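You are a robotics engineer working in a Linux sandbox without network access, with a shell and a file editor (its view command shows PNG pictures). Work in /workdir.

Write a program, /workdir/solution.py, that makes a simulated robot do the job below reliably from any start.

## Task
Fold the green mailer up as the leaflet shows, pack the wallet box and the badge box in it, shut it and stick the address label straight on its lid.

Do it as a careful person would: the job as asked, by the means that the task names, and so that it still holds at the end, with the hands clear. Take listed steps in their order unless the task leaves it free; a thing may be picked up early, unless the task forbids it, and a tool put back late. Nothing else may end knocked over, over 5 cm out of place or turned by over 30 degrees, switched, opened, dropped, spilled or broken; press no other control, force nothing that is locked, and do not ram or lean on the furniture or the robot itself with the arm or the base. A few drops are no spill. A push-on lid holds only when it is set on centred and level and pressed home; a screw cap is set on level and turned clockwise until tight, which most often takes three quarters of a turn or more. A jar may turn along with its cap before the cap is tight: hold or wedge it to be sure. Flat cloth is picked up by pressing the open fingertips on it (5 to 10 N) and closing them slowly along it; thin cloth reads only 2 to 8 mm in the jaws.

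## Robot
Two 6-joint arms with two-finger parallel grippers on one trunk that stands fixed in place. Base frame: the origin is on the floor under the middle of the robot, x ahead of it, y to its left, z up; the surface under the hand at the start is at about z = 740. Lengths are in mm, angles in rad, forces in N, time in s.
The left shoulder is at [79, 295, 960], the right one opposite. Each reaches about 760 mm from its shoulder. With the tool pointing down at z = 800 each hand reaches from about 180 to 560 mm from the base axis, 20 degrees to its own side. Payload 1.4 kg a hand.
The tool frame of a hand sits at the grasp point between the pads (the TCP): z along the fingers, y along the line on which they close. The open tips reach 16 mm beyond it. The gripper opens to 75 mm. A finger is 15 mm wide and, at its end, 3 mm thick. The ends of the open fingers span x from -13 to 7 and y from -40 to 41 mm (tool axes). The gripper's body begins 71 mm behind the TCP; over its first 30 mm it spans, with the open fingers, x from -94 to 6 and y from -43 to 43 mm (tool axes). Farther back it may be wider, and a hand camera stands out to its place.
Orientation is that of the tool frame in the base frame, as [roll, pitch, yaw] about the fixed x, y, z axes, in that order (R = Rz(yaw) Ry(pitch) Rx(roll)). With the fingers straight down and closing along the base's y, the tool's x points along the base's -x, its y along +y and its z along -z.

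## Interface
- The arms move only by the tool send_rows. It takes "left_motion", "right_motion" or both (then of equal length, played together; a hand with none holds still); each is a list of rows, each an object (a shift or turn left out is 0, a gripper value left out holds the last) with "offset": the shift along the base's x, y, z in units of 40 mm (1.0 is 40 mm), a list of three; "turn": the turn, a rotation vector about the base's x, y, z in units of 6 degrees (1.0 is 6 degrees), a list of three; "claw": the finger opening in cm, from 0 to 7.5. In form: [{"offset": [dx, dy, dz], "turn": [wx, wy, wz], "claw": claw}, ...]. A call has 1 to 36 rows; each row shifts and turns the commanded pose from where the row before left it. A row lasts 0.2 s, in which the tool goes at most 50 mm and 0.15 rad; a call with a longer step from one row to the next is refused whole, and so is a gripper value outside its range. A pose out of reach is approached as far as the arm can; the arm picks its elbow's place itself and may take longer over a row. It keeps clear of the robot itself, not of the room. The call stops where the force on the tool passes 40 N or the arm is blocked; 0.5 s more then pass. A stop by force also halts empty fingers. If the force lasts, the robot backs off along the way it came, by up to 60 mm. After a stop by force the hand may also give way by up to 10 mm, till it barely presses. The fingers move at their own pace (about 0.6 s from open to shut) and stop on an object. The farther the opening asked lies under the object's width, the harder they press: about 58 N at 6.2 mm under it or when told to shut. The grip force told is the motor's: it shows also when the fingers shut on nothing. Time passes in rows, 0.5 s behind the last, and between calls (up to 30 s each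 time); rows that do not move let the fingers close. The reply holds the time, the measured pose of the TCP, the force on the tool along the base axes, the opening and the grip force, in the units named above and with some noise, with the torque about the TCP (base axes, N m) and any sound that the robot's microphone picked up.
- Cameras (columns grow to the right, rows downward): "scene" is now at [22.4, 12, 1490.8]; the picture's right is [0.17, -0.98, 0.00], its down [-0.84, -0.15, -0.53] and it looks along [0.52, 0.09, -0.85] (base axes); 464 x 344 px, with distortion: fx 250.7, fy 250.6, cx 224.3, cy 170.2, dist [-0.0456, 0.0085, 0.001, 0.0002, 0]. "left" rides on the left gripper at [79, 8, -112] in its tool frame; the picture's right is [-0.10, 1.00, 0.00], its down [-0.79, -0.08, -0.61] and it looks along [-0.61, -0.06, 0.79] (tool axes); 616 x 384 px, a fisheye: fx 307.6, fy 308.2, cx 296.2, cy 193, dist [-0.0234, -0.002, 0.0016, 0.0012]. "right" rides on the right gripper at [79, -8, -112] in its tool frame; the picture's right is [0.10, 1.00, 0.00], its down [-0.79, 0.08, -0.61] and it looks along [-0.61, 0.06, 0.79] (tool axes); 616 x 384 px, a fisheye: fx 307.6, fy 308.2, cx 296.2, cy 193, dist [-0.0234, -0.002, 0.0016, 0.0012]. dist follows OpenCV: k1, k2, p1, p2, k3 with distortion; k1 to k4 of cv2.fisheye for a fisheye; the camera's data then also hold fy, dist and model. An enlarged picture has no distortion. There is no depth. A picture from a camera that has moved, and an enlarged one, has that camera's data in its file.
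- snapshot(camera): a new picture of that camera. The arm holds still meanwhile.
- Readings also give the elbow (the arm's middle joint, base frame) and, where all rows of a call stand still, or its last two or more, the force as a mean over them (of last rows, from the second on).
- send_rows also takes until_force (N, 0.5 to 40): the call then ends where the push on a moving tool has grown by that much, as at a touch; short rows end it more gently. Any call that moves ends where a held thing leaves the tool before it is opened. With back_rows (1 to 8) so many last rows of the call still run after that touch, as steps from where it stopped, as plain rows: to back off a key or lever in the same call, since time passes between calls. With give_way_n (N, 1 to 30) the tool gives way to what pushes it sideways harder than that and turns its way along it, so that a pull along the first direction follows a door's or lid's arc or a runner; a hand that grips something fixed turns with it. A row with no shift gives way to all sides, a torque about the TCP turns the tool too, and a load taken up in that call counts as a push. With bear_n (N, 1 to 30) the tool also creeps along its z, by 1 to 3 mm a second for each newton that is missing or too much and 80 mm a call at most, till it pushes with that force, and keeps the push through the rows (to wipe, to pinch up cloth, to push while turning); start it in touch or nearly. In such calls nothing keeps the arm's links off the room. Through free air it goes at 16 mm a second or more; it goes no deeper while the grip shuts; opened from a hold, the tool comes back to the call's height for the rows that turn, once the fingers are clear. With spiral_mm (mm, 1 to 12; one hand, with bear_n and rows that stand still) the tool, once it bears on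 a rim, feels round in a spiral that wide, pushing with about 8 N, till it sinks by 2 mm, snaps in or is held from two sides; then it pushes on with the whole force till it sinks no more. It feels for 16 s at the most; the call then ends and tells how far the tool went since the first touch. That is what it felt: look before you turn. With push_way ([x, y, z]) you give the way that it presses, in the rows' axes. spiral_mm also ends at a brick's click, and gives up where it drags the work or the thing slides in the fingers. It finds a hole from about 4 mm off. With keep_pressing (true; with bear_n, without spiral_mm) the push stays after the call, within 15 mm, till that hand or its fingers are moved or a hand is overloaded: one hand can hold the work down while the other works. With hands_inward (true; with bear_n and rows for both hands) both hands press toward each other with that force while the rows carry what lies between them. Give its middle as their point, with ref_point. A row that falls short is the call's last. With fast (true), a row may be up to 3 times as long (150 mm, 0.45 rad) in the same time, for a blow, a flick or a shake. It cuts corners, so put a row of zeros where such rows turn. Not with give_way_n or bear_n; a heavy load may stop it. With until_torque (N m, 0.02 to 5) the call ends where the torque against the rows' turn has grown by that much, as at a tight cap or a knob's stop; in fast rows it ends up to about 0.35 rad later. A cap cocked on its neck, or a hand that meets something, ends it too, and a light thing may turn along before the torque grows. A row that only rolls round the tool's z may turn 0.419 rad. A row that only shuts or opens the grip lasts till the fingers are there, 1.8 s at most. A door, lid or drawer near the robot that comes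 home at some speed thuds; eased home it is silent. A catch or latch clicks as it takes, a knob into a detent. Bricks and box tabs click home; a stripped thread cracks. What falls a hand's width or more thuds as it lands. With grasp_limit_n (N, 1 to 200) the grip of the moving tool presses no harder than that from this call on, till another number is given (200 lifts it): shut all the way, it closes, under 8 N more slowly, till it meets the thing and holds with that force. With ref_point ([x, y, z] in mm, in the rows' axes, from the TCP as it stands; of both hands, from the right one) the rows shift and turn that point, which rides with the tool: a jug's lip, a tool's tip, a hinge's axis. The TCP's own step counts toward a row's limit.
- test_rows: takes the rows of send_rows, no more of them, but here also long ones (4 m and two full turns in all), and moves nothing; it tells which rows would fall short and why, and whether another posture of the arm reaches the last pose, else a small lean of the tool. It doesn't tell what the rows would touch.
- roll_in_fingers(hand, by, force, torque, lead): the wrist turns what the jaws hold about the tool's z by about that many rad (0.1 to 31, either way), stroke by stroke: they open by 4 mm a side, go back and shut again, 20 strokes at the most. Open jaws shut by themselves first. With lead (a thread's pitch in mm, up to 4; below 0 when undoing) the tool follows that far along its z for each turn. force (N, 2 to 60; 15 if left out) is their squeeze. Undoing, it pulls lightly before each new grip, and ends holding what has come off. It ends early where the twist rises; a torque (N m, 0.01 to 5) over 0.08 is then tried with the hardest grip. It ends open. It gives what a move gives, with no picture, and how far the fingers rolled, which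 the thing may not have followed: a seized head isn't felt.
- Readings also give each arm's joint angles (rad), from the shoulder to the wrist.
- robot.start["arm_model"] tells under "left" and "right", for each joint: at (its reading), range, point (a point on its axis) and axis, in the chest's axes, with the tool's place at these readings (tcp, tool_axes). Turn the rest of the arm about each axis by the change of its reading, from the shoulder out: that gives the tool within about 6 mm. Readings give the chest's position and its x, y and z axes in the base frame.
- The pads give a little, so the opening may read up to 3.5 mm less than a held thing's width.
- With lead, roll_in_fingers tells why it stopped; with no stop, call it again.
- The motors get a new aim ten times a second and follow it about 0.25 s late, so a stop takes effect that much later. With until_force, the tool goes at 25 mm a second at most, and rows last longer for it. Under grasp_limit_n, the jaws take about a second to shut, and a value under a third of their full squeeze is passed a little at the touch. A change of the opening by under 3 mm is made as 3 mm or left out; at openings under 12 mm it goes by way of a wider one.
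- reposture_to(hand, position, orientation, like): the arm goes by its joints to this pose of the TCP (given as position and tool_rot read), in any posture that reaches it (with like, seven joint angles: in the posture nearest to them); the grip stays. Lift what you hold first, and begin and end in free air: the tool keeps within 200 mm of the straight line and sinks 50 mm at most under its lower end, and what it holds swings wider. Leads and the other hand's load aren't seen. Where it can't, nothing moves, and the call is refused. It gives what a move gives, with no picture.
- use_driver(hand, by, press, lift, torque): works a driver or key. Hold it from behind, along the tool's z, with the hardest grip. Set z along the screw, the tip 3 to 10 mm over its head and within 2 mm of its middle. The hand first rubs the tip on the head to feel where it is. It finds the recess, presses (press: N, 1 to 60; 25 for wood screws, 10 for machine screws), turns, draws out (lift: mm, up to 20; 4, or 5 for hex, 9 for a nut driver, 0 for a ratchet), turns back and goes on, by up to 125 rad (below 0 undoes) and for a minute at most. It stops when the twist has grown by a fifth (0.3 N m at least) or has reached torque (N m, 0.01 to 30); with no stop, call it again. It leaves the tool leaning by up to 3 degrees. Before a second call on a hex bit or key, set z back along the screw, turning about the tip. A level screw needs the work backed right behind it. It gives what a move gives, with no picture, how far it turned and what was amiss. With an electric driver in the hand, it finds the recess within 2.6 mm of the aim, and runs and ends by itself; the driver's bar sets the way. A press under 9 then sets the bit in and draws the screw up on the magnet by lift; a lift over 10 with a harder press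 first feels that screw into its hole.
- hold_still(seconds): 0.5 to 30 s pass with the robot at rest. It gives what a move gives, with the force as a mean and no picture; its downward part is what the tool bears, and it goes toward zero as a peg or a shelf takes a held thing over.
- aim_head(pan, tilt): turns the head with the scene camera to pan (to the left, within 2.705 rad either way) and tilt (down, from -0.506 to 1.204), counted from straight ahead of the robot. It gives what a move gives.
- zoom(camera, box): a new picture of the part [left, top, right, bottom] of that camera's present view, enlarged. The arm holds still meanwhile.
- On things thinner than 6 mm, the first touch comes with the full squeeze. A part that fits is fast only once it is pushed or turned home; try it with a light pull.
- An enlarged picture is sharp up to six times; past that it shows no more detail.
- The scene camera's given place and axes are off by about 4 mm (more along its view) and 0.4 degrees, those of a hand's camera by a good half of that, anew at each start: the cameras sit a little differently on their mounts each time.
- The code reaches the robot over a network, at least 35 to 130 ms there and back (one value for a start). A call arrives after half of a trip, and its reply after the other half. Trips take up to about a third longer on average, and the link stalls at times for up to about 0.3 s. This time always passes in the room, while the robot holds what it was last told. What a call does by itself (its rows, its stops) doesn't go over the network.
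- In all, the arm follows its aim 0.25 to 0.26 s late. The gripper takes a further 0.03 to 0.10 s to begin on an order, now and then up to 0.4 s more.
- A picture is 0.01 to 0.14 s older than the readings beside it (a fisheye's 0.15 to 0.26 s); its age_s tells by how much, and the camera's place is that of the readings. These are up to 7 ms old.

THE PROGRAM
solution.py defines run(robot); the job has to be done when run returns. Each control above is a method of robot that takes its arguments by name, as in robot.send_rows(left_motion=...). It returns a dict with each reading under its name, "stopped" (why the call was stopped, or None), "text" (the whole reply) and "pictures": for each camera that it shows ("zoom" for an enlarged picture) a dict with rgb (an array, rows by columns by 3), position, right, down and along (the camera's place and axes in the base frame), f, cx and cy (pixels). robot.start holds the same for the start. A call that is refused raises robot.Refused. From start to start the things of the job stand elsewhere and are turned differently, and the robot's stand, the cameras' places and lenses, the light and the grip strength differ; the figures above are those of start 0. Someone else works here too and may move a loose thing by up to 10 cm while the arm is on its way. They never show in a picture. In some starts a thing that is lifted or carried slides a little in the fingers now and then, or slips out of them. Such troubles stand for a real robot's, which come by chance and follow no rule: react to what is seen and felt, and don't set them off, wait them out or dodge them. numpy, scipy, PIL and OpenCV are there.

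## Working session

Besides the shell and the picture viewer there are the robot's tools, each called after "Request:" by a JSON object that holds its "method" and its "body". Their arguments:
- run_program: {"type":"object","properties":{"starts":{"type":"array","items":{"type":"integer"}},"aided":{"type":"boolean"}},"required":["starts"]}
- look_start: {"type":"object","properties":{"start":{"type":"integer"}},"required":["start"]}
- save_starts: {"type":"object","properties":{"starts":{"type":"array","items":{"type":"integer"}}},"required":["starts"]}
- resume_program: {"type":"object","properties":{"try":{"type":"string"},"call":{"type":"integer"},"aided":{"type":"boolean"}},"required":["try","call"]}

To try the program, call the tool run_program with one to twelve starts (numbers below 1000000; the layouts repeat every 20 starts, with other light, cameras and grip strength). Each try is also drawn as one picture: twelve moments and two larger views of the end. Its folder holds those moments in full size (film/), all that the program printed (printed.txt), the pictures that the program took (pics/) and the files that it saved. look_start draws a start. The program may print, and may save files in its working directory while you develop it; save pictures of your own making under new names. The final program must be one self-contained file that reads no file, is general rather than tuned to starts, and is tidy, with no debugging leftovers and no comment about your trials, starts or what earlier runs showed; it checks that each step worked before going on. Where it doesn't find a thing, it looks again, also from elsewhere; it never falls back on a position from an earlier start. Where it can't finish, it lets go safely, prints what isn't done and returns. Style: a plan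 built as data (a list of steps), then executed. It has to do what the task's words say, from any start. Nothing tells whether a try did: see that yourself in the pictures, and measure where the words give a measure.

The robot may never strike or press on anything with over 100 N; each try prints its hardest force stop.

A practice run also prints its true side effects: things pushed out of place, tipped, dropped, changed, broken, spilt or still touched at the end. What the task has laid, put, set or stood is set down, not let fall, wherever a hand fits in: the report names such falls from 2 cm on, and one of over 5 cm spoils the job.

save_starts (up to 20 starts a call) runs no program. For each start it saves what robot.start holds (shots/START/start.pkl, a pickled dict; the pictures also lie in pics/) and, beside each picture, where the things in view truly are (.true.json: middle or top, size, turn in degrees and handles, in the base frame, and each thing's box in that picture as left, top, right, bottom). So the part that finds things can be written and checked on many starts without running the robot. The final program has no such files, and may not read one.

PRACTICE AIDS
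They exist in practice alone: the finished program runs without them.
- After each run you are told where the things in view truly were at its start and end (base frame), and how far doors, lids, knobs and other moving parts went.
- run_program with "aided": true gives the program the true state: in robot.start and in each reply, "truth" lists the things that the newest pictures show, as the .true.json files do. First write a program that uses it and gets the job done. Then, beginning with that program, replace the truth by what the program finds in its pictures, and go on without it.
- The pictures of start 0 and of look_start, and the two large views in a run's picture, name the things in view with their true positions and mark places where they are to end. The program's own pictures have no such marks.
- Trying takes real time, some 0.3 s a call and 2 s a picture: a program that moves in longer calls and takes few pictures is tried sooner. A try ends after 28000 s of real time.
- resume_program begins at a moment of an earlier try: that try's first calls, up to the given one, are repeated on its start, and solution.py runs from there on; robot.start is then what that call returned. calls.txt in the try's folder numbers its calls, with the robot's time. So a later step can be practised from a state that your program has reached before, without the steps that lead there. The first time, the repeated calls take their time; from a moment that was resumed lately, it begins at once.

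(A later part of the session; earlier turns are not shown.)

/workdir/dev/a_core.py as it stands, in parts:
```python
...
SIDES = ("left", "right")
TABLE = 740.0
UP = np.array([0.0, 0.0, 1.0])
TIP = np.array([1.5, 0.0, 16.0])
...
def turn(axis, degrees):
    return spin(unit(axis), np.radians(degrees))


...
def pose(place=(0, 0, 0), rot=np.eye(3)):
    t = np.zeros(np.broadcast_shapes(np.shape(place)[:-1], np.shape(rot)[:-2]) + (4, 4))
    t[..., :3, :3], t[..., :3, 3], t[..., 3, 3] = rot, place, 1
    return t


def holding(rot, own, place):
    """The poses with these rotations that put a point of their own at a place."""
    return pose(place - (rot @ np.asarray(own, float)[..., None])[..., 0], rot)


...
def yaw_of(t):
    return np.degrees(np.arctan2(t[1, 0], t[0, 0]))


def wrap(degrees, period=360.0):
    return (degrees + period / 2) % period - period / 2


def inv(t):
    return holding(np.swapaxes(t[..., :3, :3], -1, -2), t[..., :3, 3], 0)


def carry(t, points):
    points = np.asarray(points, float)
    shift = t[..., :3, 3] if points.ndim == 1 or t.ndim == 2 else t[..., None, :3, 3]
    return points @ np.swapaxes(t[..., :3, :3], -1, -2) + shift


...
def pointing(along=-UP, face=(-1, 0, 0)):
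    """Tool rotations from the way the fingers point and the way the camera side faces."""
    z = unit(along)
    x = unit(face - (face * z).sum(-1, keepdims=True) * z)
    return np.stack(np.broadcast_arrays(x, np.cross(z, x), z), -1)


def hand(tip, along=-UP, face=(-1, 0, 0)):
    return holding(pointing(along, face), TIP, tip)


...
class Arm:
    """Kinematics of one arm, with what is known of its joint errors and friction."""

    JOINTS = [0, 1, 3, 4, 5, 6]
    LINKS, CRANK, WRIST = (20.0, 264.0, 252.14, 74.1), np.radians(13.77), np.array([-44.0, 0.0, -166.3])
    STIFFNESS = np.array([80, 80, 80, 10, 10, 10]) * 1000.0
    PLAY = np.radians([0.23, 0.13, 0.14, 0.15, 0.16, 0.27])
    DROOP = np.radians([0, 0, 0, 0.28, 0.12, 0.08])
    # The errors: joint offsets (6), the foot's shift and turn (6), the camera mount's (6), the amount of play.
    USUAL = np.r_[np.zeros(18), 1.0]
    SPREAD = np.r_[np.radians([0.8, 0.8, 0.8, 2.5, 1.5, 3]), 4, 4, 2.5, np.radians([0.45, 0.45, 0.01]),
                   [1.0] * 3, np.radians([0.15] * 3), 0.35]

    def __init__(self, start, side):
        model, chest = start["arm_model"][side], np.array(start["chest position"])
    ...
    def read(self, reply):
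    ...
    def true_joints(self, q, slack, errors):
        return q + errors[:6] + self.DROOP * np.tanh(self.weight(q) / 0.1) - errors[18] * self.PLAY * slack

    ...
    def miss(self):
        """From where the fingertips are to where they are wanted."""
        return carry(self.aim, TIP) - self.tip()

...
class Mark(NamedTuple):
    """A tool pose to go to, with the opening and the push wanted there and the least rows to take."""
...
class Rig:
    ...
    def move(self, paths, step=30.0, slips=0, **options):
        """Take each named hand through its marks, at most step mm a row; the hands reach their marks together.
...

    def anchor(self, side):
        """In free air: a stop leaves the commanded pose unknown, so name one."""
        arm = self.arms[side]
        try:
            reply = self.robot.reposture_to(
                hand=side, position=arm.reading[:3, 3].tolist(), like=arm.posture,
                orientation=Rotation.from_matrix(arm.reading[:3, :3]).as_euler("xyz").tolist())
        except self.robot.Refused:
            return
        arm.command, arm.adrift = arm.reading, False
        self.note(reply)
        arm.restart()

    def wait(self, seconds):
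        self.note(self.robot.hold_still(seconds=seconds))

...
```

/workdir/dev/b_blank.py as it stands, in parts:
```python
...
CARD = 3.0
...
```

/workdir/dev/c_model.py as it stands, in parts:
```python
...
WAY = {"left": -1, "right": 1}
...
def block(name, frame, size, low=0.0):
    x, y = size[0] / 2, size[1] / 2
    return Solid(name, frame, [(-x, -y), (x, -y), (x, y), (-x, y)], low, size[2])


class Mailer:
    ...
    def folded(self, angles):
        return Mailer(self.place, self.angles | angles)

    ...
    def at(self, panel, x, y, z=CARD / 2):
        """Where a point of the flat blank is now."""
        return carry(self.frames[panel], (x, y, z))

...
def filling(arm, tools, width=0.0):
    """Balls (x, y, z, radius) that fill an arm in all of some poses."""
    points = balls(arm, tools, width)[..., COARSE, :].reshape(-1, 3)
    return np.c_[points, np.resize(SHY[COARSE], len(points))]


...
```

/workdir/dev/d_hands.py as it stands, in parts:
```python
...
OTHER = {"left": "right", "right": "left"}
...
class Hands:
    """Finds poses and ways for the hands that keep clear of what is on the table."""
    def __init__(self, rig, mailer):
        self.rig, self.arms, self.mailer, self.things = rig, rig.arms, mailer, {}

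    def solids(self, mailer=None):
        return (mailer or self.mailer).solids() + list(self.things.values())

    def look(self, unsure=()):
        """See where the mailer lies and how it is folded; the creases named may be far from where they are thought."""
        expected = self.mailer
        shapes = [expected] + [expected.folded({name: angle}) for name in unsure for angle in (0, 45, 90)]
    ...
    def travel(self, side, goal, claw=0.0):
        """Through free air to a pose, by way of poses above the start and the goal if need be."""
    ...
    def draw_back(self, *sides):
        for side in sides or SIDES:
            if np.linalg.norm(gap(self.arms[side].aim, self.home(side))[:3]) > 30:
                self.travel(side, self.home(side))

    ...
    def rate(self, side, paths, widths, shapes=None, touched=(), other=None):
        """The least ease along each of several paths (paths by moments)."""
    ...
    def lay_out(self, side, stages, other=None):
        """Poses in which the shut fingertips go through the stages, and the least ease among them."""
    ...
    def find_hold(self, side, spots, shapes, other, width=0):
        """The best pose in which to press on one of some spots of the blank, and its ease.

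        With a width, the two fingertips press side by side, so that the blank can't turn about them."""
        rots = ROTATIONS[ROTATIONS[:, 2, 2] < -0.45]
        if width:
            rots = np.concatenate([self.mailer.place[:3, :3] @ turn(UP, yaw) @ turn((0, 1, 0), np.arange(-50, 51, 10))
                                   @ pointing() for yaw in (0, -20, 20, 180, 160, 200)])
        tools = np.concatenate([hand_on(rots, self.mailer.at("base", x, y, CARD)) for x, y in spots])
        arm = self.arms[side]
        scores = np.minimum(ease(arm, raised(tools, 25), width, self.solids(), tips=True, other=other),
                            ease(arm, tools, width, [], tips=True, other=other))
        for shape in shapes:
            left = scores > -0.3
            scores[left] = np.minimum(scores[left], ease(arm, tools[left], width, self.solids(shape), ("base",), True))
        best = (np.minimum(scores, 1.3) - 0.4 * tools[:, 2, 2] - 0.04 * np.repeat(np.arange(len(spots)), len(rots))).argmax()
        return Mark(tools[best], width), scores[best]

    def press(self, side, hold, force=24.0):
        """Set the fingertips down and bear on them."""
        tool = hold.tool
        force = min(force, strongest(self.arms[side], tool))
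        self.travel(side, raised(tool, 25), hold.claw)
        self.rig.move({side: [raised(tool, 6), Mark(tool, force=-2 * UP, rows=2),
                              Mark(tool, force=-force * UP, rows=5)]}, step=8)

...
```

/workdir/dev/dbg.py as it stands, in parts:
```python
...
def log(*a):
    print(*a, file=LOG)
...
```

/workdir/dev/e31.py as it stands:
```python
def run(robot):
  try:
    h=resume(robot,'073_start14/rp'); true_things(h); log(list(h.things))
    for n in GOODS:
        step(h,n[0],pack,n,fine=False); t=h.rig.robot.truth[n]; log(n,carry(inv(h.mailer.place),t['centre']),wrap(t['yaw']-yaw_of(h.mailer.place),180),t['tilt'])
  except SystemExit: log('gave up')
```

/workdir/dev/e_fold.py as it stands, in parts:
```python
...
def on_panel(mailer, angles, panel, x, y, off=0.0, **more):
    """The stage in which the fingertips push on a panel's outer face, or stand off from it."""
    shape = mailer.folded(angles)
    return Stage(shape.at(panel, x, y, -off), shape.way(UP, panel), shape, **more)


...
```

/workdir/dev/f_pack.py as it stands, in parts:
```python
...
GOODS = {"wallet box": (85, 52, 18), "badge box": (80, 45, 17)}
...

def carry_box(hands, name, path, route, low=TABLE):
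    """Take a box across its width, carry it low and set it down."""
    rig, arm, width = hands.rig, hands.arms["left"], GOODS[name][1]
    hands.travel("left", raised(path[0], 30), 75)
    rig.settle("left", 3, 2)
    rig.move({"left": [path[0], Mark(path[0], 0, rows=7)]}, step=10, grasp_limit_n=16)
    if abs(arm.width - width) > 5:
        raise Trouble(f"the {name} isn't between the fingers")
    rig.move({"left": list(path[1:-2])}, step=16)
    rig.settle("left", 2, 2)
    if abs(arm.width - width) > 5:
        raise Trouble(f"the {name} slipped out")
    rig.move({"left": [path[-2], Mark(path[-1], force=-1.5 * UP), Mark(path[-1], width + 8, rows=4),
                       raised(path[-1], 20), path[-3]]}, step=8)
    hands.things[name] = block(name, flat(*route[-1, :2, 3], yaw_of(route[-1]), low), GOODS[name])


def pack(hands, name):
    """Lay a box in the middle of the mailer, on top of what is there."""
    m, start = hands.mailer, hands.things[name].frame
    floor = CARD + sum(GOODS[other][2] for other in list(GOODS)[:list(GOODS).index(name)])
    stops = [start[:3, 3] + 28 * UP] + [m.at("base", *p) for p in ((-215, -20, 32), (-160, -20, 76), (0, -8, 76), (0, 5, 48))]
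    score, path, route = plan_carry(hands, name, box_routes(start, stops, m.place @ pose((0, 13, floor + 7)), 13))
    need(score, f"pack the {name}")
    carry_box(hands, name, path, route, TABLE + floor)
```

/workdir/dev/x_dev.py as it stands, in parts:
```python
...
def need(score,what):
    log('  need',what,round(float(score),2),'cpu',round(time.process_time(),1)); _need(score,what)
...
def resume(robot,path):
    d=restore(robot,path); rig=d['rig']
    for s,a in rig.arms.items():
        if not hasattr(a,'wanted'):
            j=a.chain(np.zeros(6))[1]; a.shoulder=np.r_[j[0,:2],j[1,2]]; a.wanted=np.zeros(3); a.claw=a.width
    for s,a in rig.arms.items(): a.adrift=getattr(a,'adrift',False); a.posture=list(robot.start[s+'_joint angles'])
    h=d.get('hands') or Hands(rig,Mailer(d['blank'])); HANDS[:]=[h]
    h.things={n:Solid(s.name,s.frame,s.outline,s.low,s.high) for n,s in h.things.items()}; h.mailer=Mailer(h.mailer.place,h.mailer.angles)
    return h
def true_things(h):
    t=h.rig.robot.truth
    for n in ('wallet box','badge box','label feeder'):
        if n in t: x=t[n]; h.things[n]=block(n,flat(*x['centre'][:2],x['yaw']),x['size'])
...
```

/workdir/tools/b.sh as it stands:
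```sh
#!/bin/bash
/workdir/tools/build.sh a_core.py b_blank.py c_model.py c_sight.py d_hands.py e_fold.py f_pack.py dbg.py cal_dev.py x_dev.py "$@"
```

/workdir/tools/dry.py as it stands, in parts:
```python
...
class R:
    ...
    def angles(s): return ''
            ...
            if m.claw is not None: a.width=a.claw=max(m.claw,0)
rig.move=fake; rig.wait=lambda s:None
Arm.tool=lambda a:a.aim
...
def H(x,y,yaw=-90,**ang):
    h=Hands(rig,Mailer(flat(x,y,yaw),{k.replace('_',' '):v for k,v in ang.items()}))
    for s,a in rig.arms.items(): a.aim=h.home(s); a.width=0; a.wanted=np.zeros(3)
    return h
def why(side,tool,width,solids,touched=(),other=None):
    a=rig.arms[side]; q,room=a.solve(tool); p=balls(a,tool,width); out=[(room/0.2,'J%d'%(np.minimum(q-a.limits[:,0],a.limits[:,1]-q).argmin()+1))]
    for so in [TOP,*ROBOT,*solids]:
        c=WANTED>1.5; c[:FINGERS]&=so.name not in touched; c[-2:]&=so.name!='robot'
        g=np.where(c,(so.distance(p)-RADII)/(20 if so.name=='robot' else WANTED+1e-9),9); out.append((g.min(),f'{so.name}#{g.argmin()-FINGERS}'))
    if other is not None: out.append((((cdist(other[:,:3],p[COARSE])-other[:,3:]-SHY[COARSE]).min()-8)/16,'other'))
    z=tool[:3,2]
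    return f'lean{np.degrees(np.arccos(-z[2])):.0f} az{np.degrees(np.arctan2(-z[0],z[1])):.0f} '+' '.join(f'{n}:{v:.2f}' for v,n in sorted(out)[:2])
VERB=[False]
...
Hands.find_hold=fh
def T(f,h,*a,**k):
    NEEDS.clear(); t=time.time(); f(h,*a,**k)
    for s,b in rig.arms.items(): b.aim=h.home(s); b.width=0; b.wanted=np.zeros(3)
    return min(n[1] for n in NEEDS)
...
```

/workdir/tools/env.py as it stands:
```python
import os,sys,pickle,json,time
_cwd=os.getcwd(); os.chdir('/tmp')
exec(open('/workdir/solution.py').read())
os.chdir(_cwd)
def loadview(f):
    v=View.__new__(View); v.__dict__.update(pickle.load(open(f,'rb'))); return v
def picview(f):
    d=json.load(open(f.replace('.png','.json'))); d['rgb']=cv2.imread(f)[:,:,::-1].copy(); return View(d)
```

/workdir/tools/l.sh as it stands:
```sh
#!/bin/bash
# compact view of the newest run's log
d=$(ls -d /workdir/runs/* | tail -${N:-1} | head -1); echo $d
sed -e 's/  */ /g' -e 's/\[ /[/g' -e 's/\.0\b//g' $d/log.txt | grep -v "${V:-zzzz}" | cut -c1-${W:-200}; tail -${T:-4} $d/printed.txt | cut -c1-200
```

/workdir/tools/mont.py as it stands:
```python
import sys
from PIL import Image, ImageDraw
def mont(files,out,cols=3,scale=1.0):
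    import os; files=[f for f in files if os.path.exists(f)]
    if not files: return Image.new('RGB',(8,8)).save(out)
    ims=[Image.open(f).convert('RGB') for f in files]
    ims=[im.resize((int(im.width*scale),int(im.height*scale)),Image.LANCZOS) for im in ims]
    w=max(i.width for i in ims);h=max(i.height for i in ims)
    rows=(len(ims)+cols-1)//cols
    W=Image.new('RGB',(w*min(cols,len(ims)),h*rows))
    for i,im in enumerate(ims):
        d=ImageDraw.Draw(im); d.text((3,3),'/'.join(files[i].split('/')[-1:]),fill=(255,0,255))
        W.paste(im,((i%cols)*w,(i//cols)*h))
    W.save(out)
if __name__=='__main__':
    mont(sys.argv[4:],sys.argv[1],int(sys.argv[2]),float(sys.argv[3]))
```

View /tmp/m.png

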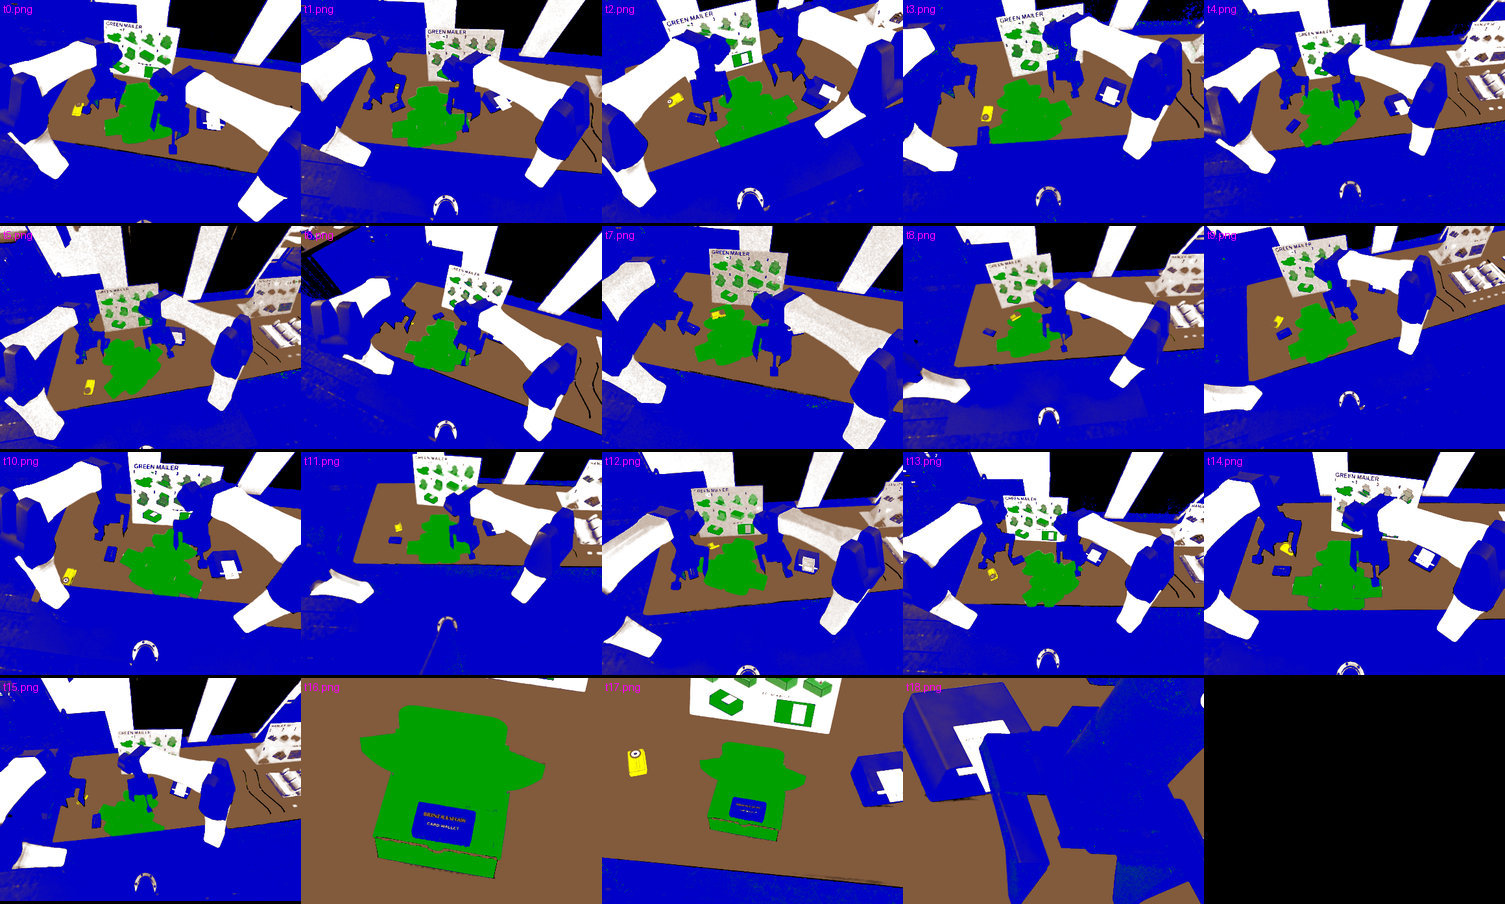

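```bash
cd /workdir; python3 - <<'E'
s=open('dev/d_hands.py').read()
s=s.replace('''        self.rig, self.arms, self.mailer, self.things = rig, rig.arms, mailer, {}

    def solids(self, mailer=None):
        return (mailer or self.mailer).solids() + list(self.things.values())
''','''        self.rig, self.arms, self.mailer, self.things = rig, rig.arms, mailer, {}
        self.floor = CARD

    def solids(self, mailer=None):
        mailer = mailer or self.mailer
        load = [block("base", mailer.place @ pose((0, 12, 0)), (85, 52, self.floor))] * (self.floor > CARD)
        return mailer.solids() + load + list(self.things.values())
''')
s=s.replace('self.mailer.at("base", x, y, CARD)) for x, y in spots])','self.mailer.at("base", x, y, self.floor)) for x, y in spots])')
open('dev/d_hands.py','w').write(s)
s=open('dev/f_pack.py').read()
s=s.replace('''    floor = CARD + sum(GOODS[other][2] for other in list(GOODS)[:list(GOODS).index(name)])
''','').replace("floor + 7","hands.floor + 7").replace("    carry_box(hands, name, path, route, TABLE + floor)\n","    carry_box(hands, name, path, route)\n    hands.floor += GOODS[name][2]\n    del hands.things[name]\n")
s=s.replace(", low=TABLE):","):").replace(", low), GOODS","), GOODS")
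s+='''

# ---------------------------------------------------------------- shutting

def fold_flap(hands, side):
    """One hand pinches the lid from its side while the other bends the flap far over."""
    m, way, holder, rig = hands.mailer.folded({"lid": 0}), WAY[side], OTHER[side], hands.rig
    start = m.angles["flap"]
    steps = [(start, 20), (start, 3)] + [(a, 0) for a in (25, 50, 75, 100, 125, 150) if a > start + 10] + [(110, 0), (80, 15)]
    stages = [on_panel(m, {"flap": a}, "flap", way * 30, 247, off) for a, off in steps]
    shapes = [stage.mailer for stage in stages]
    fingers = turn(UP, way * np.arange(0, 46, 15)) @ (way, 0, 0) * (1, -1, 1)
    fingers = turn(UP, -way * np.arange(0, 46, 15)) @ (way, 0, 0)
    grasps = m.frames["lid"] @ np.concatenate([hand((-way * 52, 152, CARD / 2), fingers, face * np.cross(fingers, UP))
                                               for face in (1, -1)])
    paths = np.stack([grasps @ pose((0, 0, -d)) for d in (95, 45, 0, 0)], 1)
    scores = hands.rate(holder, paths, [36, 36, 36, 3], [m, m, m, shapes[-3]], ("lid", f"{holder} wing"),
                        np.array([[*stage.tip, 25] for stage in stages]))
    best = (np.minimum(scores, 1.1) + np.tile(np.linspace(0, 0.1, len(fingers)), 2)).argmax()
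    tools, score = hands.lay_out(side, stages, filling(hands.arms[holder], paths[best], 36))
    need(min(score, scores[best]), "fold the flap")
    hands.draw_back(side)
    hands.travel(holder, paths[best, 0], 36)
    rig.move({holder: [paths[best, 2], Mark(paths[best, 2], 0, rows=5), Mark(paths[best, 2], force=-6 * UP, rows=4)]},
             step=12, grasp_limit_n=50)
    hands.travel(side, tools[0])
    rig.move({side: [Mark(tool, force=stage.way * stage.mailer.angles["flap"] / 35)
                     for tool, stage in zip(tools[1:-2], stages[1:])]}, step=9)
    rig.wait(12)
    rig.move({side: list(tools[-2:])}, step=12)
    hands.mailer = shapes[-1]
    hands.draw_back(side)
    rig.move({holder: [Mark(paths[best, 2], rows=3), Mark(paths[best, 2], 36, rows=4), paths[best, 0]]}, step=15)


ON_LOAD = [(0, 2), (-20, 2), (20, 2)]
# The front fingertip's way round a wing's crease (outward, forward), the opening, and the wing's angle.
WING_IN = [(30, 18, 24, 40), (17, 32, 42, 66), (0, 35, 46, 93), (-20, 33, 43, 123), (-40, 31, 39, 140)]


def fold_wing(hands, side):
    """Funnel a wing between the jaws, one finger behind the lid, and squeeze it against the lid."""
    m, way, wing, rig = hands.mailer, WAY[side], f"{side} wing", hands.rig
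    start = m.angles[wing]
    first = [(r * np.cos(np.radians(start)) + off * np.sin(np.radians(start)),
              r * np.sin(np.radians(start)) - off * np.cos(np.radians(start)), 10, start) for r, off in ((60, 30), (36, 14))]
    moments = np.array(first + [moment for moment in WING_IN if moment[3] > start + 5] + [(0, 38, 48, 90), (35, 38, 48, 88)])
    shapes, widths = [m.folded({wing: angle}) for angle in moments[:, 3]], moments[:, 2]
    places = np.array([m.at("lid", way * (71.5 + out), 160, CARD / 2 + ahead) for out, ahead, _, _ in moments])
    fingers = turn(UP, way * np.arange(0, 46, 7.5)) @ (-way, 0, 0)
    rots = m.frames["lid"][:3, :3] @ np.concatenate([turn((0, 1, 0), way * slant) @ pointing(fingers, face * np.cross(fingers, UP))
                                                     for slant in (0, -12, 12) for face in (1, -1)])
    paths = holding(rots[:, None], TIP, places - np.sign(rots[:, None, :, 1] @ m.way(UP, "lid"))[..., None]
                    * rots[:, None, :, 1] * widths[:, None] / 2)
    scores = hands.rate(side, paths, widths, shapes, (wing, "lid"))
    best = (np.minimum(scores, 1.1) - np.linspace(0, 0.15, len(scores))).argmax()
    hold, room = hands.find_hold(OTHER[side], ON_LOAD, shapes, filling(hands.arms[side], paths[best], 45))
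    need(min(scores[best], room), f"fold the {wing}")
    hands.draw_back(side)
    hands.press(OTHER[side], hold, 11)
    marks = [Mark(tool, width, shape.way(UP, wing) * shape.angles[wing] / 50, gradual=True)
             for tool, width, shape in zip(paths[best], widths, shapes)]
    hands.travel(side, marks[0].tool, widths[0])
    rig.move({side: marks[1:-2] + [Mark(marks[-3].tool, 0, rows=5)]}, step=8, slips=2, grasp_limit_n=12)
    rig.wait(HOLD[0])
    rig.move({side: [Mark(marks[-3].tool, 48, rows=4), *paths[best, -2:]]}, step=10, slips=2)
    hands.mailer = shapes[-1]
HOLD=[12]
'''
s=s.replace("    fingers = turn(UP, way * np.arange(0, 46, 15)) @ (way, 0, 0) * (1, -1, 1)\n","")
open('dev/f_pack.py','w').write(s)
s=open('dev/x_dev.py').read()
s=s.replace("    h.things={n:Solid","    h.floor=getattr(h,'floor',CARD)\n    h.things={n:Solid")
open('dev/x_dev.py','w').write(s)
E
cat > /tmp/d3.py <<'E'
F=dict(front_wall=89,back_wall=89,**{f"{s}_{n}":89 for s in SIDES for n in ("front_ear","back_ear","outer_wall","wall_top","inner_wall")})
def G(p,**k):
    h=H(*p,**F,**k); h.floor=38; return h
for p in ((430,35,-95),(380,0,-90),(350,0,-90),(400,50,-75)):
    print(p,[T(fold_flap,G(p),s) for s in SIDES],[T(fold_wing,G(p,flap=85),s) for s in SIDES])
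VERB[0]=True; p=(430,35,-95); T(fold_flap,G(p),'right'); [T(fold_wing,G(p,flap=85),s) for s in SIDES]
E
tools/b.sh e31.py; python3 tools/dry.py "$(cat /tmp/d3.py)"
```

```text
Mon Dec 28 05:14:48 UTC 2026
(430, 35, -95) [-0.08, 0.27] [1.25, 1.01]
(380, 0, -90) [0.27, 0.27] [1.21, 1.21]
(350, 0, -90) [0.27, 0.27] [1.21, 1.21]
(400, 50, -75) [0.27, 0.05] [1.08, 0.64]
   0 lean60 az7 flap#-29:2.10 J5:2.44 fit None
   1 lean50 az12 flap#-37:0.87 J4:1.13 fit None
   2 lean50 az12 flap#-37:1.44 J4:2.03 fit None
   3 lean40 az-5 flap#-43:2.08 J4:3.74 fit None
   4 lean40 az-5 flap#-43:2.92 J4:4.09 fit None
   5 lean40 az-5 flap#-43:3.00 lid#-6:4.07 fit None
   6 lean40 az-5 flap#-6:2.58 lid#-6:2.71 fit None
   7 lean40 az-5 flap#-6:1.09 lid#-6:1.12 fit None
   8 lean40 az-5 flap#-20:2.93 lid#-6:3.55 fit None
   9 lean40 az-5 J4:3.85 flap#-29:4.67 fit None
   hold 1.25 [ 0.  2. 41.] lean40 az-62 front wall#-24:1.27 front wall#-24:1.27
   hold 1.17 [ 0.  2. 41.] lean40 az-118 front wall#-1:1.17 front wall#-1:1.17
```

```bash
cd /workdir; python3 - <<'E'
s=open('tools/dry.py').read()
s=s.replace("def T(f,h","""RATE=[False]
_rate=Hands.rate
def rate(h,side,paths,widths,shapes=None,touched=(),other=None):
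    sc=_rate(h,side,paths,widths,shapes,touched,other)
    if RATE[0]:
        b=sc.argmax(); print('  rate',side,b,np.round(sc,1).tolist() if len(sc)<17 else '')
        for i,w in enumerate(np.broadcast_to(widths,paths.shape[1])): print('    ',why(side,paths[b,i],w,h.solids(shapes and shapes[i]),touched,other))
    return sc
Hands.rate=rate
F=dict(front_wall=89,back_wall=89,**{f"{s}_{n}":89 for s in SIDES for n in ("front_ear","back_ear","outer_wall","wall_top","inner_wall")})
def G(p,**k):
    h=H(*p,**(F|k)); h.floor=38; return h
def T(f,h""")
open('tools/dry.py','w').write(s)
E
python3 tools/dry.py 'RATE[0]=True; T(fold_flap,G((430,35,-95)),"right");T(fold_flap,G((400,50,-75)),"right")'
```

```text
  rate left 7 [-5.9, -0.5, -0.6, -0.5, -5.3, -0.3, -0.4, 0.3]
     lean45 az174 J4:1.59 left wing#4:6.24
     lean45 az174 J6:2.65 left wing#4:3.29
     lean45 az174 left wing#1:0.27 J6:2.15
     lean45 az174 left wing#1:0.27 flap#-33:1.03
  rate left 7 [-0.8, -0.4, -0.6, -0.5, -5.3, -1.7, -0.3, 0.0]
     lean45 az-166 J6:1.37 left wing#4:6.24
     lean45 az-166 J6:0.64 left wing#4:3.29
     lean45 az-166 J6:0.05 left wing#1:0.27
     lean45 az-166 J6:0.05 left wing#1:0.27
```

```bash
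cd /workdir; python3 - <<'E'
s=open('dev/f_pack.py').read()
s=s.replace('''    fingers = turn(UP, -way * np.arange(0, 46, 15)) @ (way, 0, 0)
    grasps = m.frames["lid"] @ np.concatenate([hand((-way * 52, 152, CARD / 2), fingers, face * np.cross(fingers, UP))
                                               for face in (1, -1)])''','''    fingers = turn(UP, -way * np.arange(-10, 61, 10)) @ (way, 0, 0)
    grasps = m.frames["lid"] @ np.concatenate([hand((-way * 59, y, CARD / 2), fingers, face * np.cross(fingers, UP))
                                               for face in (1, -1) for y in (145, 160, 172)])''')
s=s.replace("(np.minimum(scores, 1.1) + np.tile(np.linspace(0, 0.1, len(fingers)), 2)).argmax()","scores.argmax()")
open('dev/f_pack.py','w').write(s)
E
tools/b.sh e31.py; python3 tools/dry.py '
for p in ((430,35,-95),(380,0,-90),(350,0,-90),(400,50,-75),(400,0,-105)): print(p,[T(fold_flap,G(p),s) for s in SIDES])
RATE[0]=True; T(fold_flap,G((430,35,-95)),"right");T(fold_flap,G((400,50,-75)),"right")'
```

```text
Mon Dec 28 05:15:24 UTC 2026
(430, 35, -95) [0.43, 0.87]
(380, 0, -90) [0.8, 0.8]
(350, 0, -90) [0.87, 0.87]
(400, 50, -75) [0.98, 0.35]
(400, 0, -105) [0.36, 0.66]
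  rate left 45 
     lean50 az174 J4:1.11 left wing#4:7.48
     lean50 az174 J4:2.29 left wing#4:4.29
     lean50 az174 left wing#4:1.41 J6:2.38
     lean50 az174 flap#-37:1.33 left wing#4:1.41
  rate left 2 
     lean80 az-165 J5:0.70 table#15:2.67
     lean80 az-165 J5:1.03 table#15:1.95
     lean80 az-165 left wing#1:0.43 table#15:1.29
     lean80 az-165 left wing#1:0.43 table#15:1.29
```

```bash
cd /workdir; cat > dev/e31.py <<'E'
def run(robot):
  try:
    h=resume(robot,'073_start14/rp'); true_things(h)
    for n in GOODS:
        step(h,n[0],pack,n,fine=False); t=h.rig.robot.truth[n]; log(n,carry(inv(h.mailer.place),t['centre']),wrap(t['yaw']-yaw_of(h.mailer.place),180),t['tilt'])
    step(h,'flap',fold_flap,'right',fine=True,unsure=('flap','lid'))
    step(h,'wr',fold_wing,'right',fine=True,unsure=('right wing','lid'))
    HOLD[0]=30
    step(h,'wl',fold_wing,'left',fine=True,unsure=('left wing','lid'))
  except SystemExit: log('gave up')
E
tools/b.sh e31.py
```

```text
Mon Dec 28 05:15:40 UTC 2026
```

Request:
{"method": "resume_program", "body": {"try": "073_start14", "call": 340, "aided": true}}

```text
start 14: the program ran to its end; ended at 1247 s after 74 calls; force stops 0; side effects: none; picture: runs/075_start14/film.png
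truly, at the start (base frame, mm): green mailer middle [406.0, 57.0, 741.0], turned -88.0 degrees; wallet box middle [450.0, 349.0, 749.0], turned -94.0 degrees; green mailer inside top [410.0, 58.0, 743.0], turned -88.0 degrees; badge box middle [563.0, 351.0, 748.0], turned -160.0 degrees; address label middle [511.0, -311.0, 815.0], turned -75.0 degrees; green mailer right front ear middle [331.0, -48.0, 741.0], turned to -0.0 degrees (shut 90.0, open 0.0); green mailer front wall middle [326.0, 54.0, 741.0], turned to 0.0 degrees (shut 90.0, open 0.0); green mailer right outer wall middle [410.0, -56.0, 741.0], turned to -0.0 degrees (shut 90.0, open 0.0); green mailer right wall top middle [412.0, -88.0, 741.0], turned to -0.0 degrees (shut 90.0, open 0.0); green mailer right inner wall middle [413.0, -120.0, 741.0], turned to -0.0 degrees (shut 90.0, open 0.0); green mailer right back ear middle [490.0, -42.0, 741.0], turned to 0.0 degrees (shut 90.0, open 0.0); green mailer left front ear middle [323.0, 157.0, 741.0], turned to -0.0 degrees (shut 90.0, open 0.0); green mailer back wall middle [487.0, 60.0, 741.0], turned to -0.0 degrees (shut 90.0, open 0.0); green mailer left outer wall middle [402.0, 170.0, 741.0], turned to -0.0 degrees (shut 90.0, open 0.0); green mailer left wall top middle [401.0, 203.0, 741.0], turned to -0.0 degrees (shut 90.0, open 0.0); green mailer right lid wing middle [570.0, -30.0, 741.0], turned to 0.0 degrees (shut 90.0, open 0.0)
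truly, at the end (base frame, mm): green mailer middle [426.0, 31.0, 741.0], turned -100.0 degrees; wallet box middle [440.0, 26.0, 752.0], turned -100.0 degrees; green mailer inside top [430.0, 30.0, 743.0], turned -100.0 degrees; badge box middle [445.0, 31.0, 769.0], turned 78.0 degrees; address label middle [511.0, -311.0, 815.0], turned -75.0 degrees; label feeder middle [550.0, -301.0, 777.0], turned -75.0 degrees; green mailer left wall top middle [441.0, 110.0, 800.0], turned to 94.7 degrees (shut 90.0, open 0.0); green mailer left lid wing middle [466.0, 92.0, 850.0], turned to 103.5 degrees (shut 90.0, open 0.0); green mailer right lid wing middle [456.0, -70.0, 851.0], turned to 3.4 degrees (shut 90.0, open 0.0); green mailer left outer wall middle [441.0, 113.0, 771.0], turned to 89.5 degrees (shut 90.0, open 0.0); green mailer left inner wall middle [440.0, 106.0, 771.0], turned to 84.6 degrees (shut 90.0, open 0.0); green mailer right wall top middle [411.0, -48.0, 801.0], turned to 80.5 degrees (shut 90.0, open 0.0); green mailer right outer wall middle [411.0, -51.0, 771.0], turned to 89.6 degrees (shut 90.0, open 0.0); green mailer right front ear middle [383.0, -43.0, 770.0], turned to 89.4 degrees (shut 90.0, open 0.0); green mailer right inner wall middle [412.0, -44.0, 773.0], turned to 98.7 degrees (shut 90.0, open 0.0); green mailer tuck flap middle [467.0, 23.0, 925.0], turned to 9.6 degrees (shut 90.0, open 0.0)
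truly, parts that move: green mailer right front ear turns from 90 (shut) to 0 (open) degrees: -0 at the start, -0 to 89.5 on the way, 89.4 at the end; green mailer front wall turns from 90 (shut) to 0 (open) degrees: 0 at the start, 0 to 89.5 on the way, 89.5 at the end; green mailer right outer wall turns from 90 (shut) to 0 (open) degrees: -0 at the start, -0 to 89.6 on the way, 89.6 at the end; green mailer right wall top turns from 90 (shut) to 0 (open) degrees: -0 at the start, -0 to 80.5 on the way, 80.5 at the end; green mailer right inner wall turns from 90 (shut) to 0 (open) degrees: -0 at the start, -0 to 98.8 on the way, 98.7 at the end; green mailer right back ear turns from 90 (shut) to 0 (open) degrees: 0 at the start, 0 to 0 on the way, 0 at the end; green mailer left front ear turns from 90 (shut) to 0 (open) degrees: -0 at the start, -0 to -0 on the way, -0 at the end; green mailer back wall turns from 90 (shut) to 0 (open) degrees: -0 at the start, -0 to 91.3 on the way, 89.6 at the end
```

```bash
cd /workdir; V='settl\|carry' W=130 tools/l.sh; d=$(ls -d runs/* | tail -1); python3 tools/mont.py /tmp/m.png 4 0.8 $d/b.png $d/flap.png $d/wr.png $d/wl.png
```

```text
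/workdir/runs/075_start14
== w
 need pack the wallet box 0.37 cpu 0.3
SEEN FW=89? BW=88? LFE=90? LBE=89 LOW=91 LWT=89(95) LIW=89(84) RFE=84(89) RBE=81? ROW=90 RWT=89(80) RIW=89? [432. 32.] -96 [431, 3
saved w at call 346
wallet box [-1.5 11.3 12. ] 0.7457012518688231 0
== b
 need pack the badge box 0.76 cpu 3.1
SEEN FW=89? BW=88? LFE=90? LBE=89 LOW=90 LWT=89(95) LIW=89(84) RFE=84(89) RBE=81? ROW=90 RWT=89(80) RIW=89? [433. 32.] -96 [432, 3
saved b at call 354
badge box [-6.5 11.7 30. ] 0.2881709001171089 0
== flap
 need fold the flap 0.82 cpu 6.1
357 fold_ l -60,56,109 m1,-1,0 f1,0,-1 w36 LBE=89 LLW=2
358 fold_ l -58,56,106 m-1,-1,4 f0,0,0 w2 L=-0 LLW=1 M=[435,36,742]-96
359 fold_ l -60,57,105 m1,-2,5 f0,0,-5 w2 LLW=0
361 fold_ r 32,69,197 m-2,-2,-1 f0,0,0 w0 L=-1
362 fold_ r 33,58,190 m-3,-12,5 f0,-1,0 w0 M=[434,36,742]-97 TF=6
363 fold_ r 32,52,190 m-2,-18,-1 f0,-2,-1 w0 L=0 M=[433,37,742]-98 TF=10
364 fold_ r 31,52,182 m-1,-28,-5 f1,-3,-2 w0 LLW=1 TF=11
365 fold_ r 32,54,169 m-2,-34,-7 f0,-2,-2 w0 M=[432,38,742]-98 TF=10
366 fold_ r 37,58,155 m-7,-35,-9 f0,-1,-1 w0 RIW=98 TF=26
367 fold_ r 34,71,148 m-4,-38,-15 f-1,0,-2 w0 TF=20
369 fold_ r 36,51,158 m-6,-30,-3 f1,-3,1 w0 BW=90 L=1 LLW=3 M=[429,38,741]-100 TF=23
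370 fold_ r 39,45,186 m-9,-19,2 f0,-2,2 w0 FW=89 LLW=2 M=[429,38,742]-99 TF=17
372 fold_ l -56,54,106 m-3,1,4 f0,0,0 w2 L=-1 LLW=1 M=[432,35,742]-97 TF=9
373 fold_ l -57,54,106 m-2,1,4 f0,0,0 w36 M=[432,35,741]-97
374 fold_ l -123,57,182 m3,0,0 f0,0,0 w36 
SEEN FW=89? BW=89? F=11 LFE=90? LBE=89 LOW=90 LWT=90(95) LIW=89(84) RFE=84(89) RBE=81? ROW=90 RWT=90(80) RIW=89? [433. 30.] -97 [4
saved flap at call 377
== wr
 need fold the right wing 0.81 cpu 10.3
381 fold_ r 107,72,105 m0,0,4 f0,0,0 w10 RFE=89 RIW=98
382 fold_ r 102,53,106 m-3,-6,4 f-2,-1,0 w24 BW=91 L=6 RLW=9
383 fold_ r 92,56,108 m-8,-14,2 f-5,-1,-1 w42 L=11 RLW=15
384 fold_ r 73,59,111 m-7,-18,-1 f-5,-1,-1 w45 L=14 RLW=8
385 fold_ r 49,63,118 m-2,-22,-8 f-3,-1,-1 w45 L=10 RLW=4
386 fold_ r 29,61,118 m-2,-19,-8 f-2,0,-1 w39 RLW=3 TF=9
387 fold_ r 27,58,118 m1,-17,-7 f0,-1,-1 w14 L=5
389 fold_ r 27,59,114 m1,-18,-3 f0,-1,0 w48 L=16 M=[431,35,741]-97 RLW=5
390 fold_ r 63,50,115 m3,-11,-5 f3,-2,0 w48 L=13 M=[426,30,741]-103 RLW=3 ROW=89
391 fold_ r 102,46,111 m-1,-7,-1 f2,-2,1 w48 L=11 RLW=6
393 clear l -14,-19,72 m0,1,5 f0,-1,2 w0 BW=90 L=4 LLW=1 TF=9
SEEN FW=89? BW=90? L=6? F=10? LFE=90? LBE=89 LOW=90 LWT=90(95) LIW=89(85) RFE=86(89) RBE=81? ROW=89 RWT=90(80) RIW=89(99) RW=4 [42
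saved wr at call 395
== wl
 need fold the left wing 1.15 cpu 14.4
400 fold_ l -110,63,104 m1,1,7 f0,0,0 w10 M=[427,30,741]-103 RFE=89 ROW=89
401 fold_ l -105,42,103 m1,-2,6 f0,-2,0 w24 BW=91 L=9 LBE=89 LLW=24
402 fold_ l -98,39,104 m5,-5,5 f2,-1,0 w42 LLW=53 M=[426,30,741]-103
403 fold_ l -76,33,101 m0,1,7 f1,0,0 w46 L=4 LLW=98 LOW=89
404 fold_ l -54,35,106 m-2,-1,3 f1,2,0 w43 BW=89 L=1 LIW=84 LLW=126
405 fold_ l -35,37,106 m0,-3,2 f1,0,0 w39 L=2 LLW=145 TF=9
406 fold_ l -37,40,107 m1,-6,1 f0,0,0 w18 BW=91 L=9 LLW=169 M=[427,30,741]-103
408 fold_ l -37,37,106 m2,-3,3 f0,-1,0 w48 BW=90 L=3 LLW=144 M=[425,30,741]-101
409 fold_ l -78,32,110 m2,0,-1 f0,0,0 w48 BW=89 LBE=89 LLW=103 M=[426,31,741]-100
410 fold_ l -111,31,109 m0,0,-1 f0,0,0 w48 LOW=89
412 clear r 22,-17,71 m1,1,2 f1,-1,2 w0 RLW=3
SEEN FW=89? BW=90? F=11? LFE=90? LBE=89 LOW=91 LWT=90(95) LIW=89(85) LW=104 RFE=85(89) RBE=81? ROW=90 RWT=90(80) RIW=89(99) [427. 
saved wl at call 414
```

View /tmp/m.png

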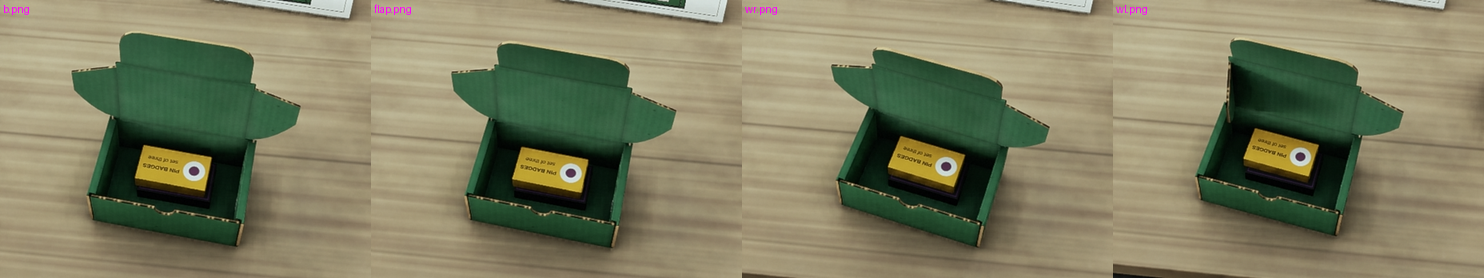

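```bash
cd /workdir; python3 - <<'E'
s=open('dev/a_core.py').read()
s=s.replace('''    def anchor(self, side):''','''    def follow(self, paths, step=9.0, **options):
        """Take hands through their marks against springy card, making up at each mark for what they trail."""
        for marks in zip(*paths.values()):
            self.move({side: [mark] for side, mark in zip(paths, marks)}, step, **options)
            for _ in range(3):
                behind = [self.arms[side] for side in paths if np.linalg.norm(self.arms[side].miss()) > 4]
                if not behind:
                    break
                for arm in behind:
                    short = arm.aim_q - arm.true_joints(arm.q, arm.slack, arm.errors)
                    arm.load = np.clip(arm.load + 0.6 * short, -arm.MOST, arm.MOST)
                self.move({arm.side: [Mark(arm.aim, force=arm.wanted)] for arm in behind}, step, **options)

    def anchor(self, side):''')
s=s.replace('''    PLAY = np''','''    MOST = np.array([2.5, 2.5, 2.0, 1.2, 1.2, 0.4]) * 1000 / STIFFNESS
    PLAY = np''')
open('dev/a_core.py','w').write(s)
s=open('dev/f_pack.py').read()
s=s.replace('''    rig.move({side: [Mark(tool, force=stage.way * stage.mailer.angles["flap"] / 35)
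                     for tool, stage in zip(tools[1:-2], stages[1:])]}, step=9)
    rig.wait(12)
''','''    rig.follow({side: [Mark(tool, force=stage.way * (0.5 + stage.mailer.angles["flap"] / 40))
                       for tool, stage in zip(tools[1:-2], stages[1:])]})
    rig.wait(12)
    hands.arms[side].load *= 0
''').replace('way * 30, 247, off','way * 30, 249, off')
s=s.replace("shape.way(UP, wing) * shape.angles[wing] / 50","shape.way(UP, wing) * (0.5 + shape.angles[wing] / 60)")
s=s.replace('''    rig.move({side: marks[1:-2] + [Mark(marks[-3].tool, 0, rows=5)]}, step=8, slips=2, grasp_limit_n=12)
    rig.wait(HOLD[0])
''','''    rig.follow({side: marks[1:-2]}, slips=2, grasp_limit_n=15)
    hands.arms[side].load *= 0
    rig.move({side: [Mark(marks[-3].tool, 30, rows=5)]}, slips=2)
    rig.wait(12)
''').replace("HOLD=[12]\n","").replace("WING_IN = [(30, 18, 24, 40), (17, 32, 42, 66)","WING_IN = [(35, 14, 14, 30), (27, 27, 30, 50), (15, 34, 42, 70)")
s+='''

def tuck_flap(hands, side):
    """One hand lowers the lid while the other holds the flap in, so that it passes inside the front wall."""
    m, way, lowerer, rig = hands.mailer, WAY[side], OTHER[side], hands.rig
    start, rest = m.angles["lid"], m.angles["flap"]
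    lids = [(start, 20), (start, 3)] + [(a, 0) for a in (20, 35) if a > start + 5] + [(48, 0)]
    tucks = [(48, rest, 38, 22), (48, rest, 38, 3), (48, 105, 38, 0), (48, 118, 38, 0), (58, 118, 38, 0), (68, 116, 27, 0),
             (78, 100, 12, 10), (82, 92, 0, 25)]
    downs = [on_panel(m, {"lid": a}, "lid", -way * 25, 165, off) for a, off in lids + [(a, 0) for a, _, _, _ in tucks]]
    ins = [on_panel(m, {"lid": a, "flap": b}, "flap", -way * 5, 210.5 + d, off) for a, b, d, off in tucks]
    pushes, score = hands.lay_out(side, ins, np.array([[*stage.tip, 25] for stage in downs[len(lids):]]))
    presses, room = hands.lay_out(lowerer, downs, filling(hands.arms[side], pushes))
    need(min(score, room), "tuck the flap in")
    hands.draw_back(side)
    hands.travel(lowerer, presses[0])
    marks = [Mark(tool, force=stage.way * stage.mailer.angles["lid"] / 40) for tool, stage in zip(presses, downs)]
    rig.follow({lowerer: marks[1:len(lids)]})
    hands.mailer = ins[0].mailer
    hands.travel(side, pushes[0])
    rig.follow({lowerer: marks[len(lids) + 1:], side: [
        Mark(tool, force=stage.way * max(stage.mailer.angles["flap"] - rest - 3, 0) / 16) for tool, stage in zip(pushes[1:], ins[1:])]})
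    hands.mailer = ins[-1].mailer
    hands.draw_back(side)
'''
open('dev/f_pack.py','w').write(s)
s=open('tools/dry.py').read()
s=s.replace("rig.move=fake;","rig.move=rig.follow=fake;")
open('tools/dry.py','w').write(s)
E
cat > dev/e32.py <<'E'
def run(robot):
  try:
    h=resume(robot,'075_start14/b')
    step(h,'flap',fold_flap,'right',fine=True,unsure=('flap','lid'))
    step(h,'wr',fold_wing,'right',fine=True,unsure=('right wing','lid'))
    step(h,'wl',fold_wing,'left',fine=True,unsure=('left wing','lid'))
  except SystemExit: log('gave up')
E
tools/b.sh e32.py; python3 tools/dry.py '
k=dict(flap=88,left_wing=92,right_wing=92,lid=4)
for p in ((430,35,-95),(380,0,-90),(350,0,-90),(400,50,-75),(400,0,-105)): print(p,[T(tuck_flap,G(p,**k),s) for s in SIDES])
VERB[0]=True; T(tuck_flap,G((430,35,-95),**k),"right")'
```

```text
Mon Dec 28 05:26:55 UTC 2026
(430, 35, -95) [0.74, 0.65]
(380, 0, -90) [0.72, 0.65]
(350, 0, -90) [0.7, 0.65]
(400, 50, -75) [0.5, 0.65]
(400, 0, -105) [0.74, 0.42]
   0 lean50 az-67 other:2.89 robot#11:3.53 fit None
   1 lean50 az-67 other:1.82 robot#11:3.55 fit None
   2 lean50 az-67 other:1.10 flap#-20:3.41 fit None
   3 lean50 az-67 other:0.66 flap#-20:3.11 fit None
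   4 lean50 az-67 other:0.65 flap#-6:2.65 fit None
   5 lean50 az-67 other:0.80 flap#-10:2.27 fit None
   6 lean50 az-67 other:1.77 robot#11:2.30 fit None
   7 lean50 az-67 robot#11:1.82 other:2.71 fit None
   0 lean60 az173 J4:1.21 flap#1:2.13 fit None
   1 lean50 az168 J4:0.79 lid#-29:0.79 fit None
   2 lean50 az168 lid#-29:1.13 left wing#-29:1.30 fit None
   3 lean50 az168 lid#-29:1.59 left wing#-29:1.75 fit None
   4 lean50 az168 lid#-29:1.85 left wing#-29:2.01 fit None
   5 lean50 az168 lid#-29:1.85 left wing#-29:2.01 fit None
   6 lean50 az168 lid#-29:1.85 left wing#-29:2.01 fit None
   7 lean50 az168 lid#-29:1.85 left wing#-29:2.01 fit None
   8 lean50 az168 lid#-29:1.85 left wing#-29:2.01 fit None
   9 lean50 az168 lid#-29:1.96 left wing#-29:2.12 fit None
   10 lean50 az168 other:1.94 lid#-29:1.98 fit None
   11 lean50 az168 lid#-36:1.79 other:1.89 fit None
   12 lean50 az168 lid#-44:1.41 other:1.91 fit None
```

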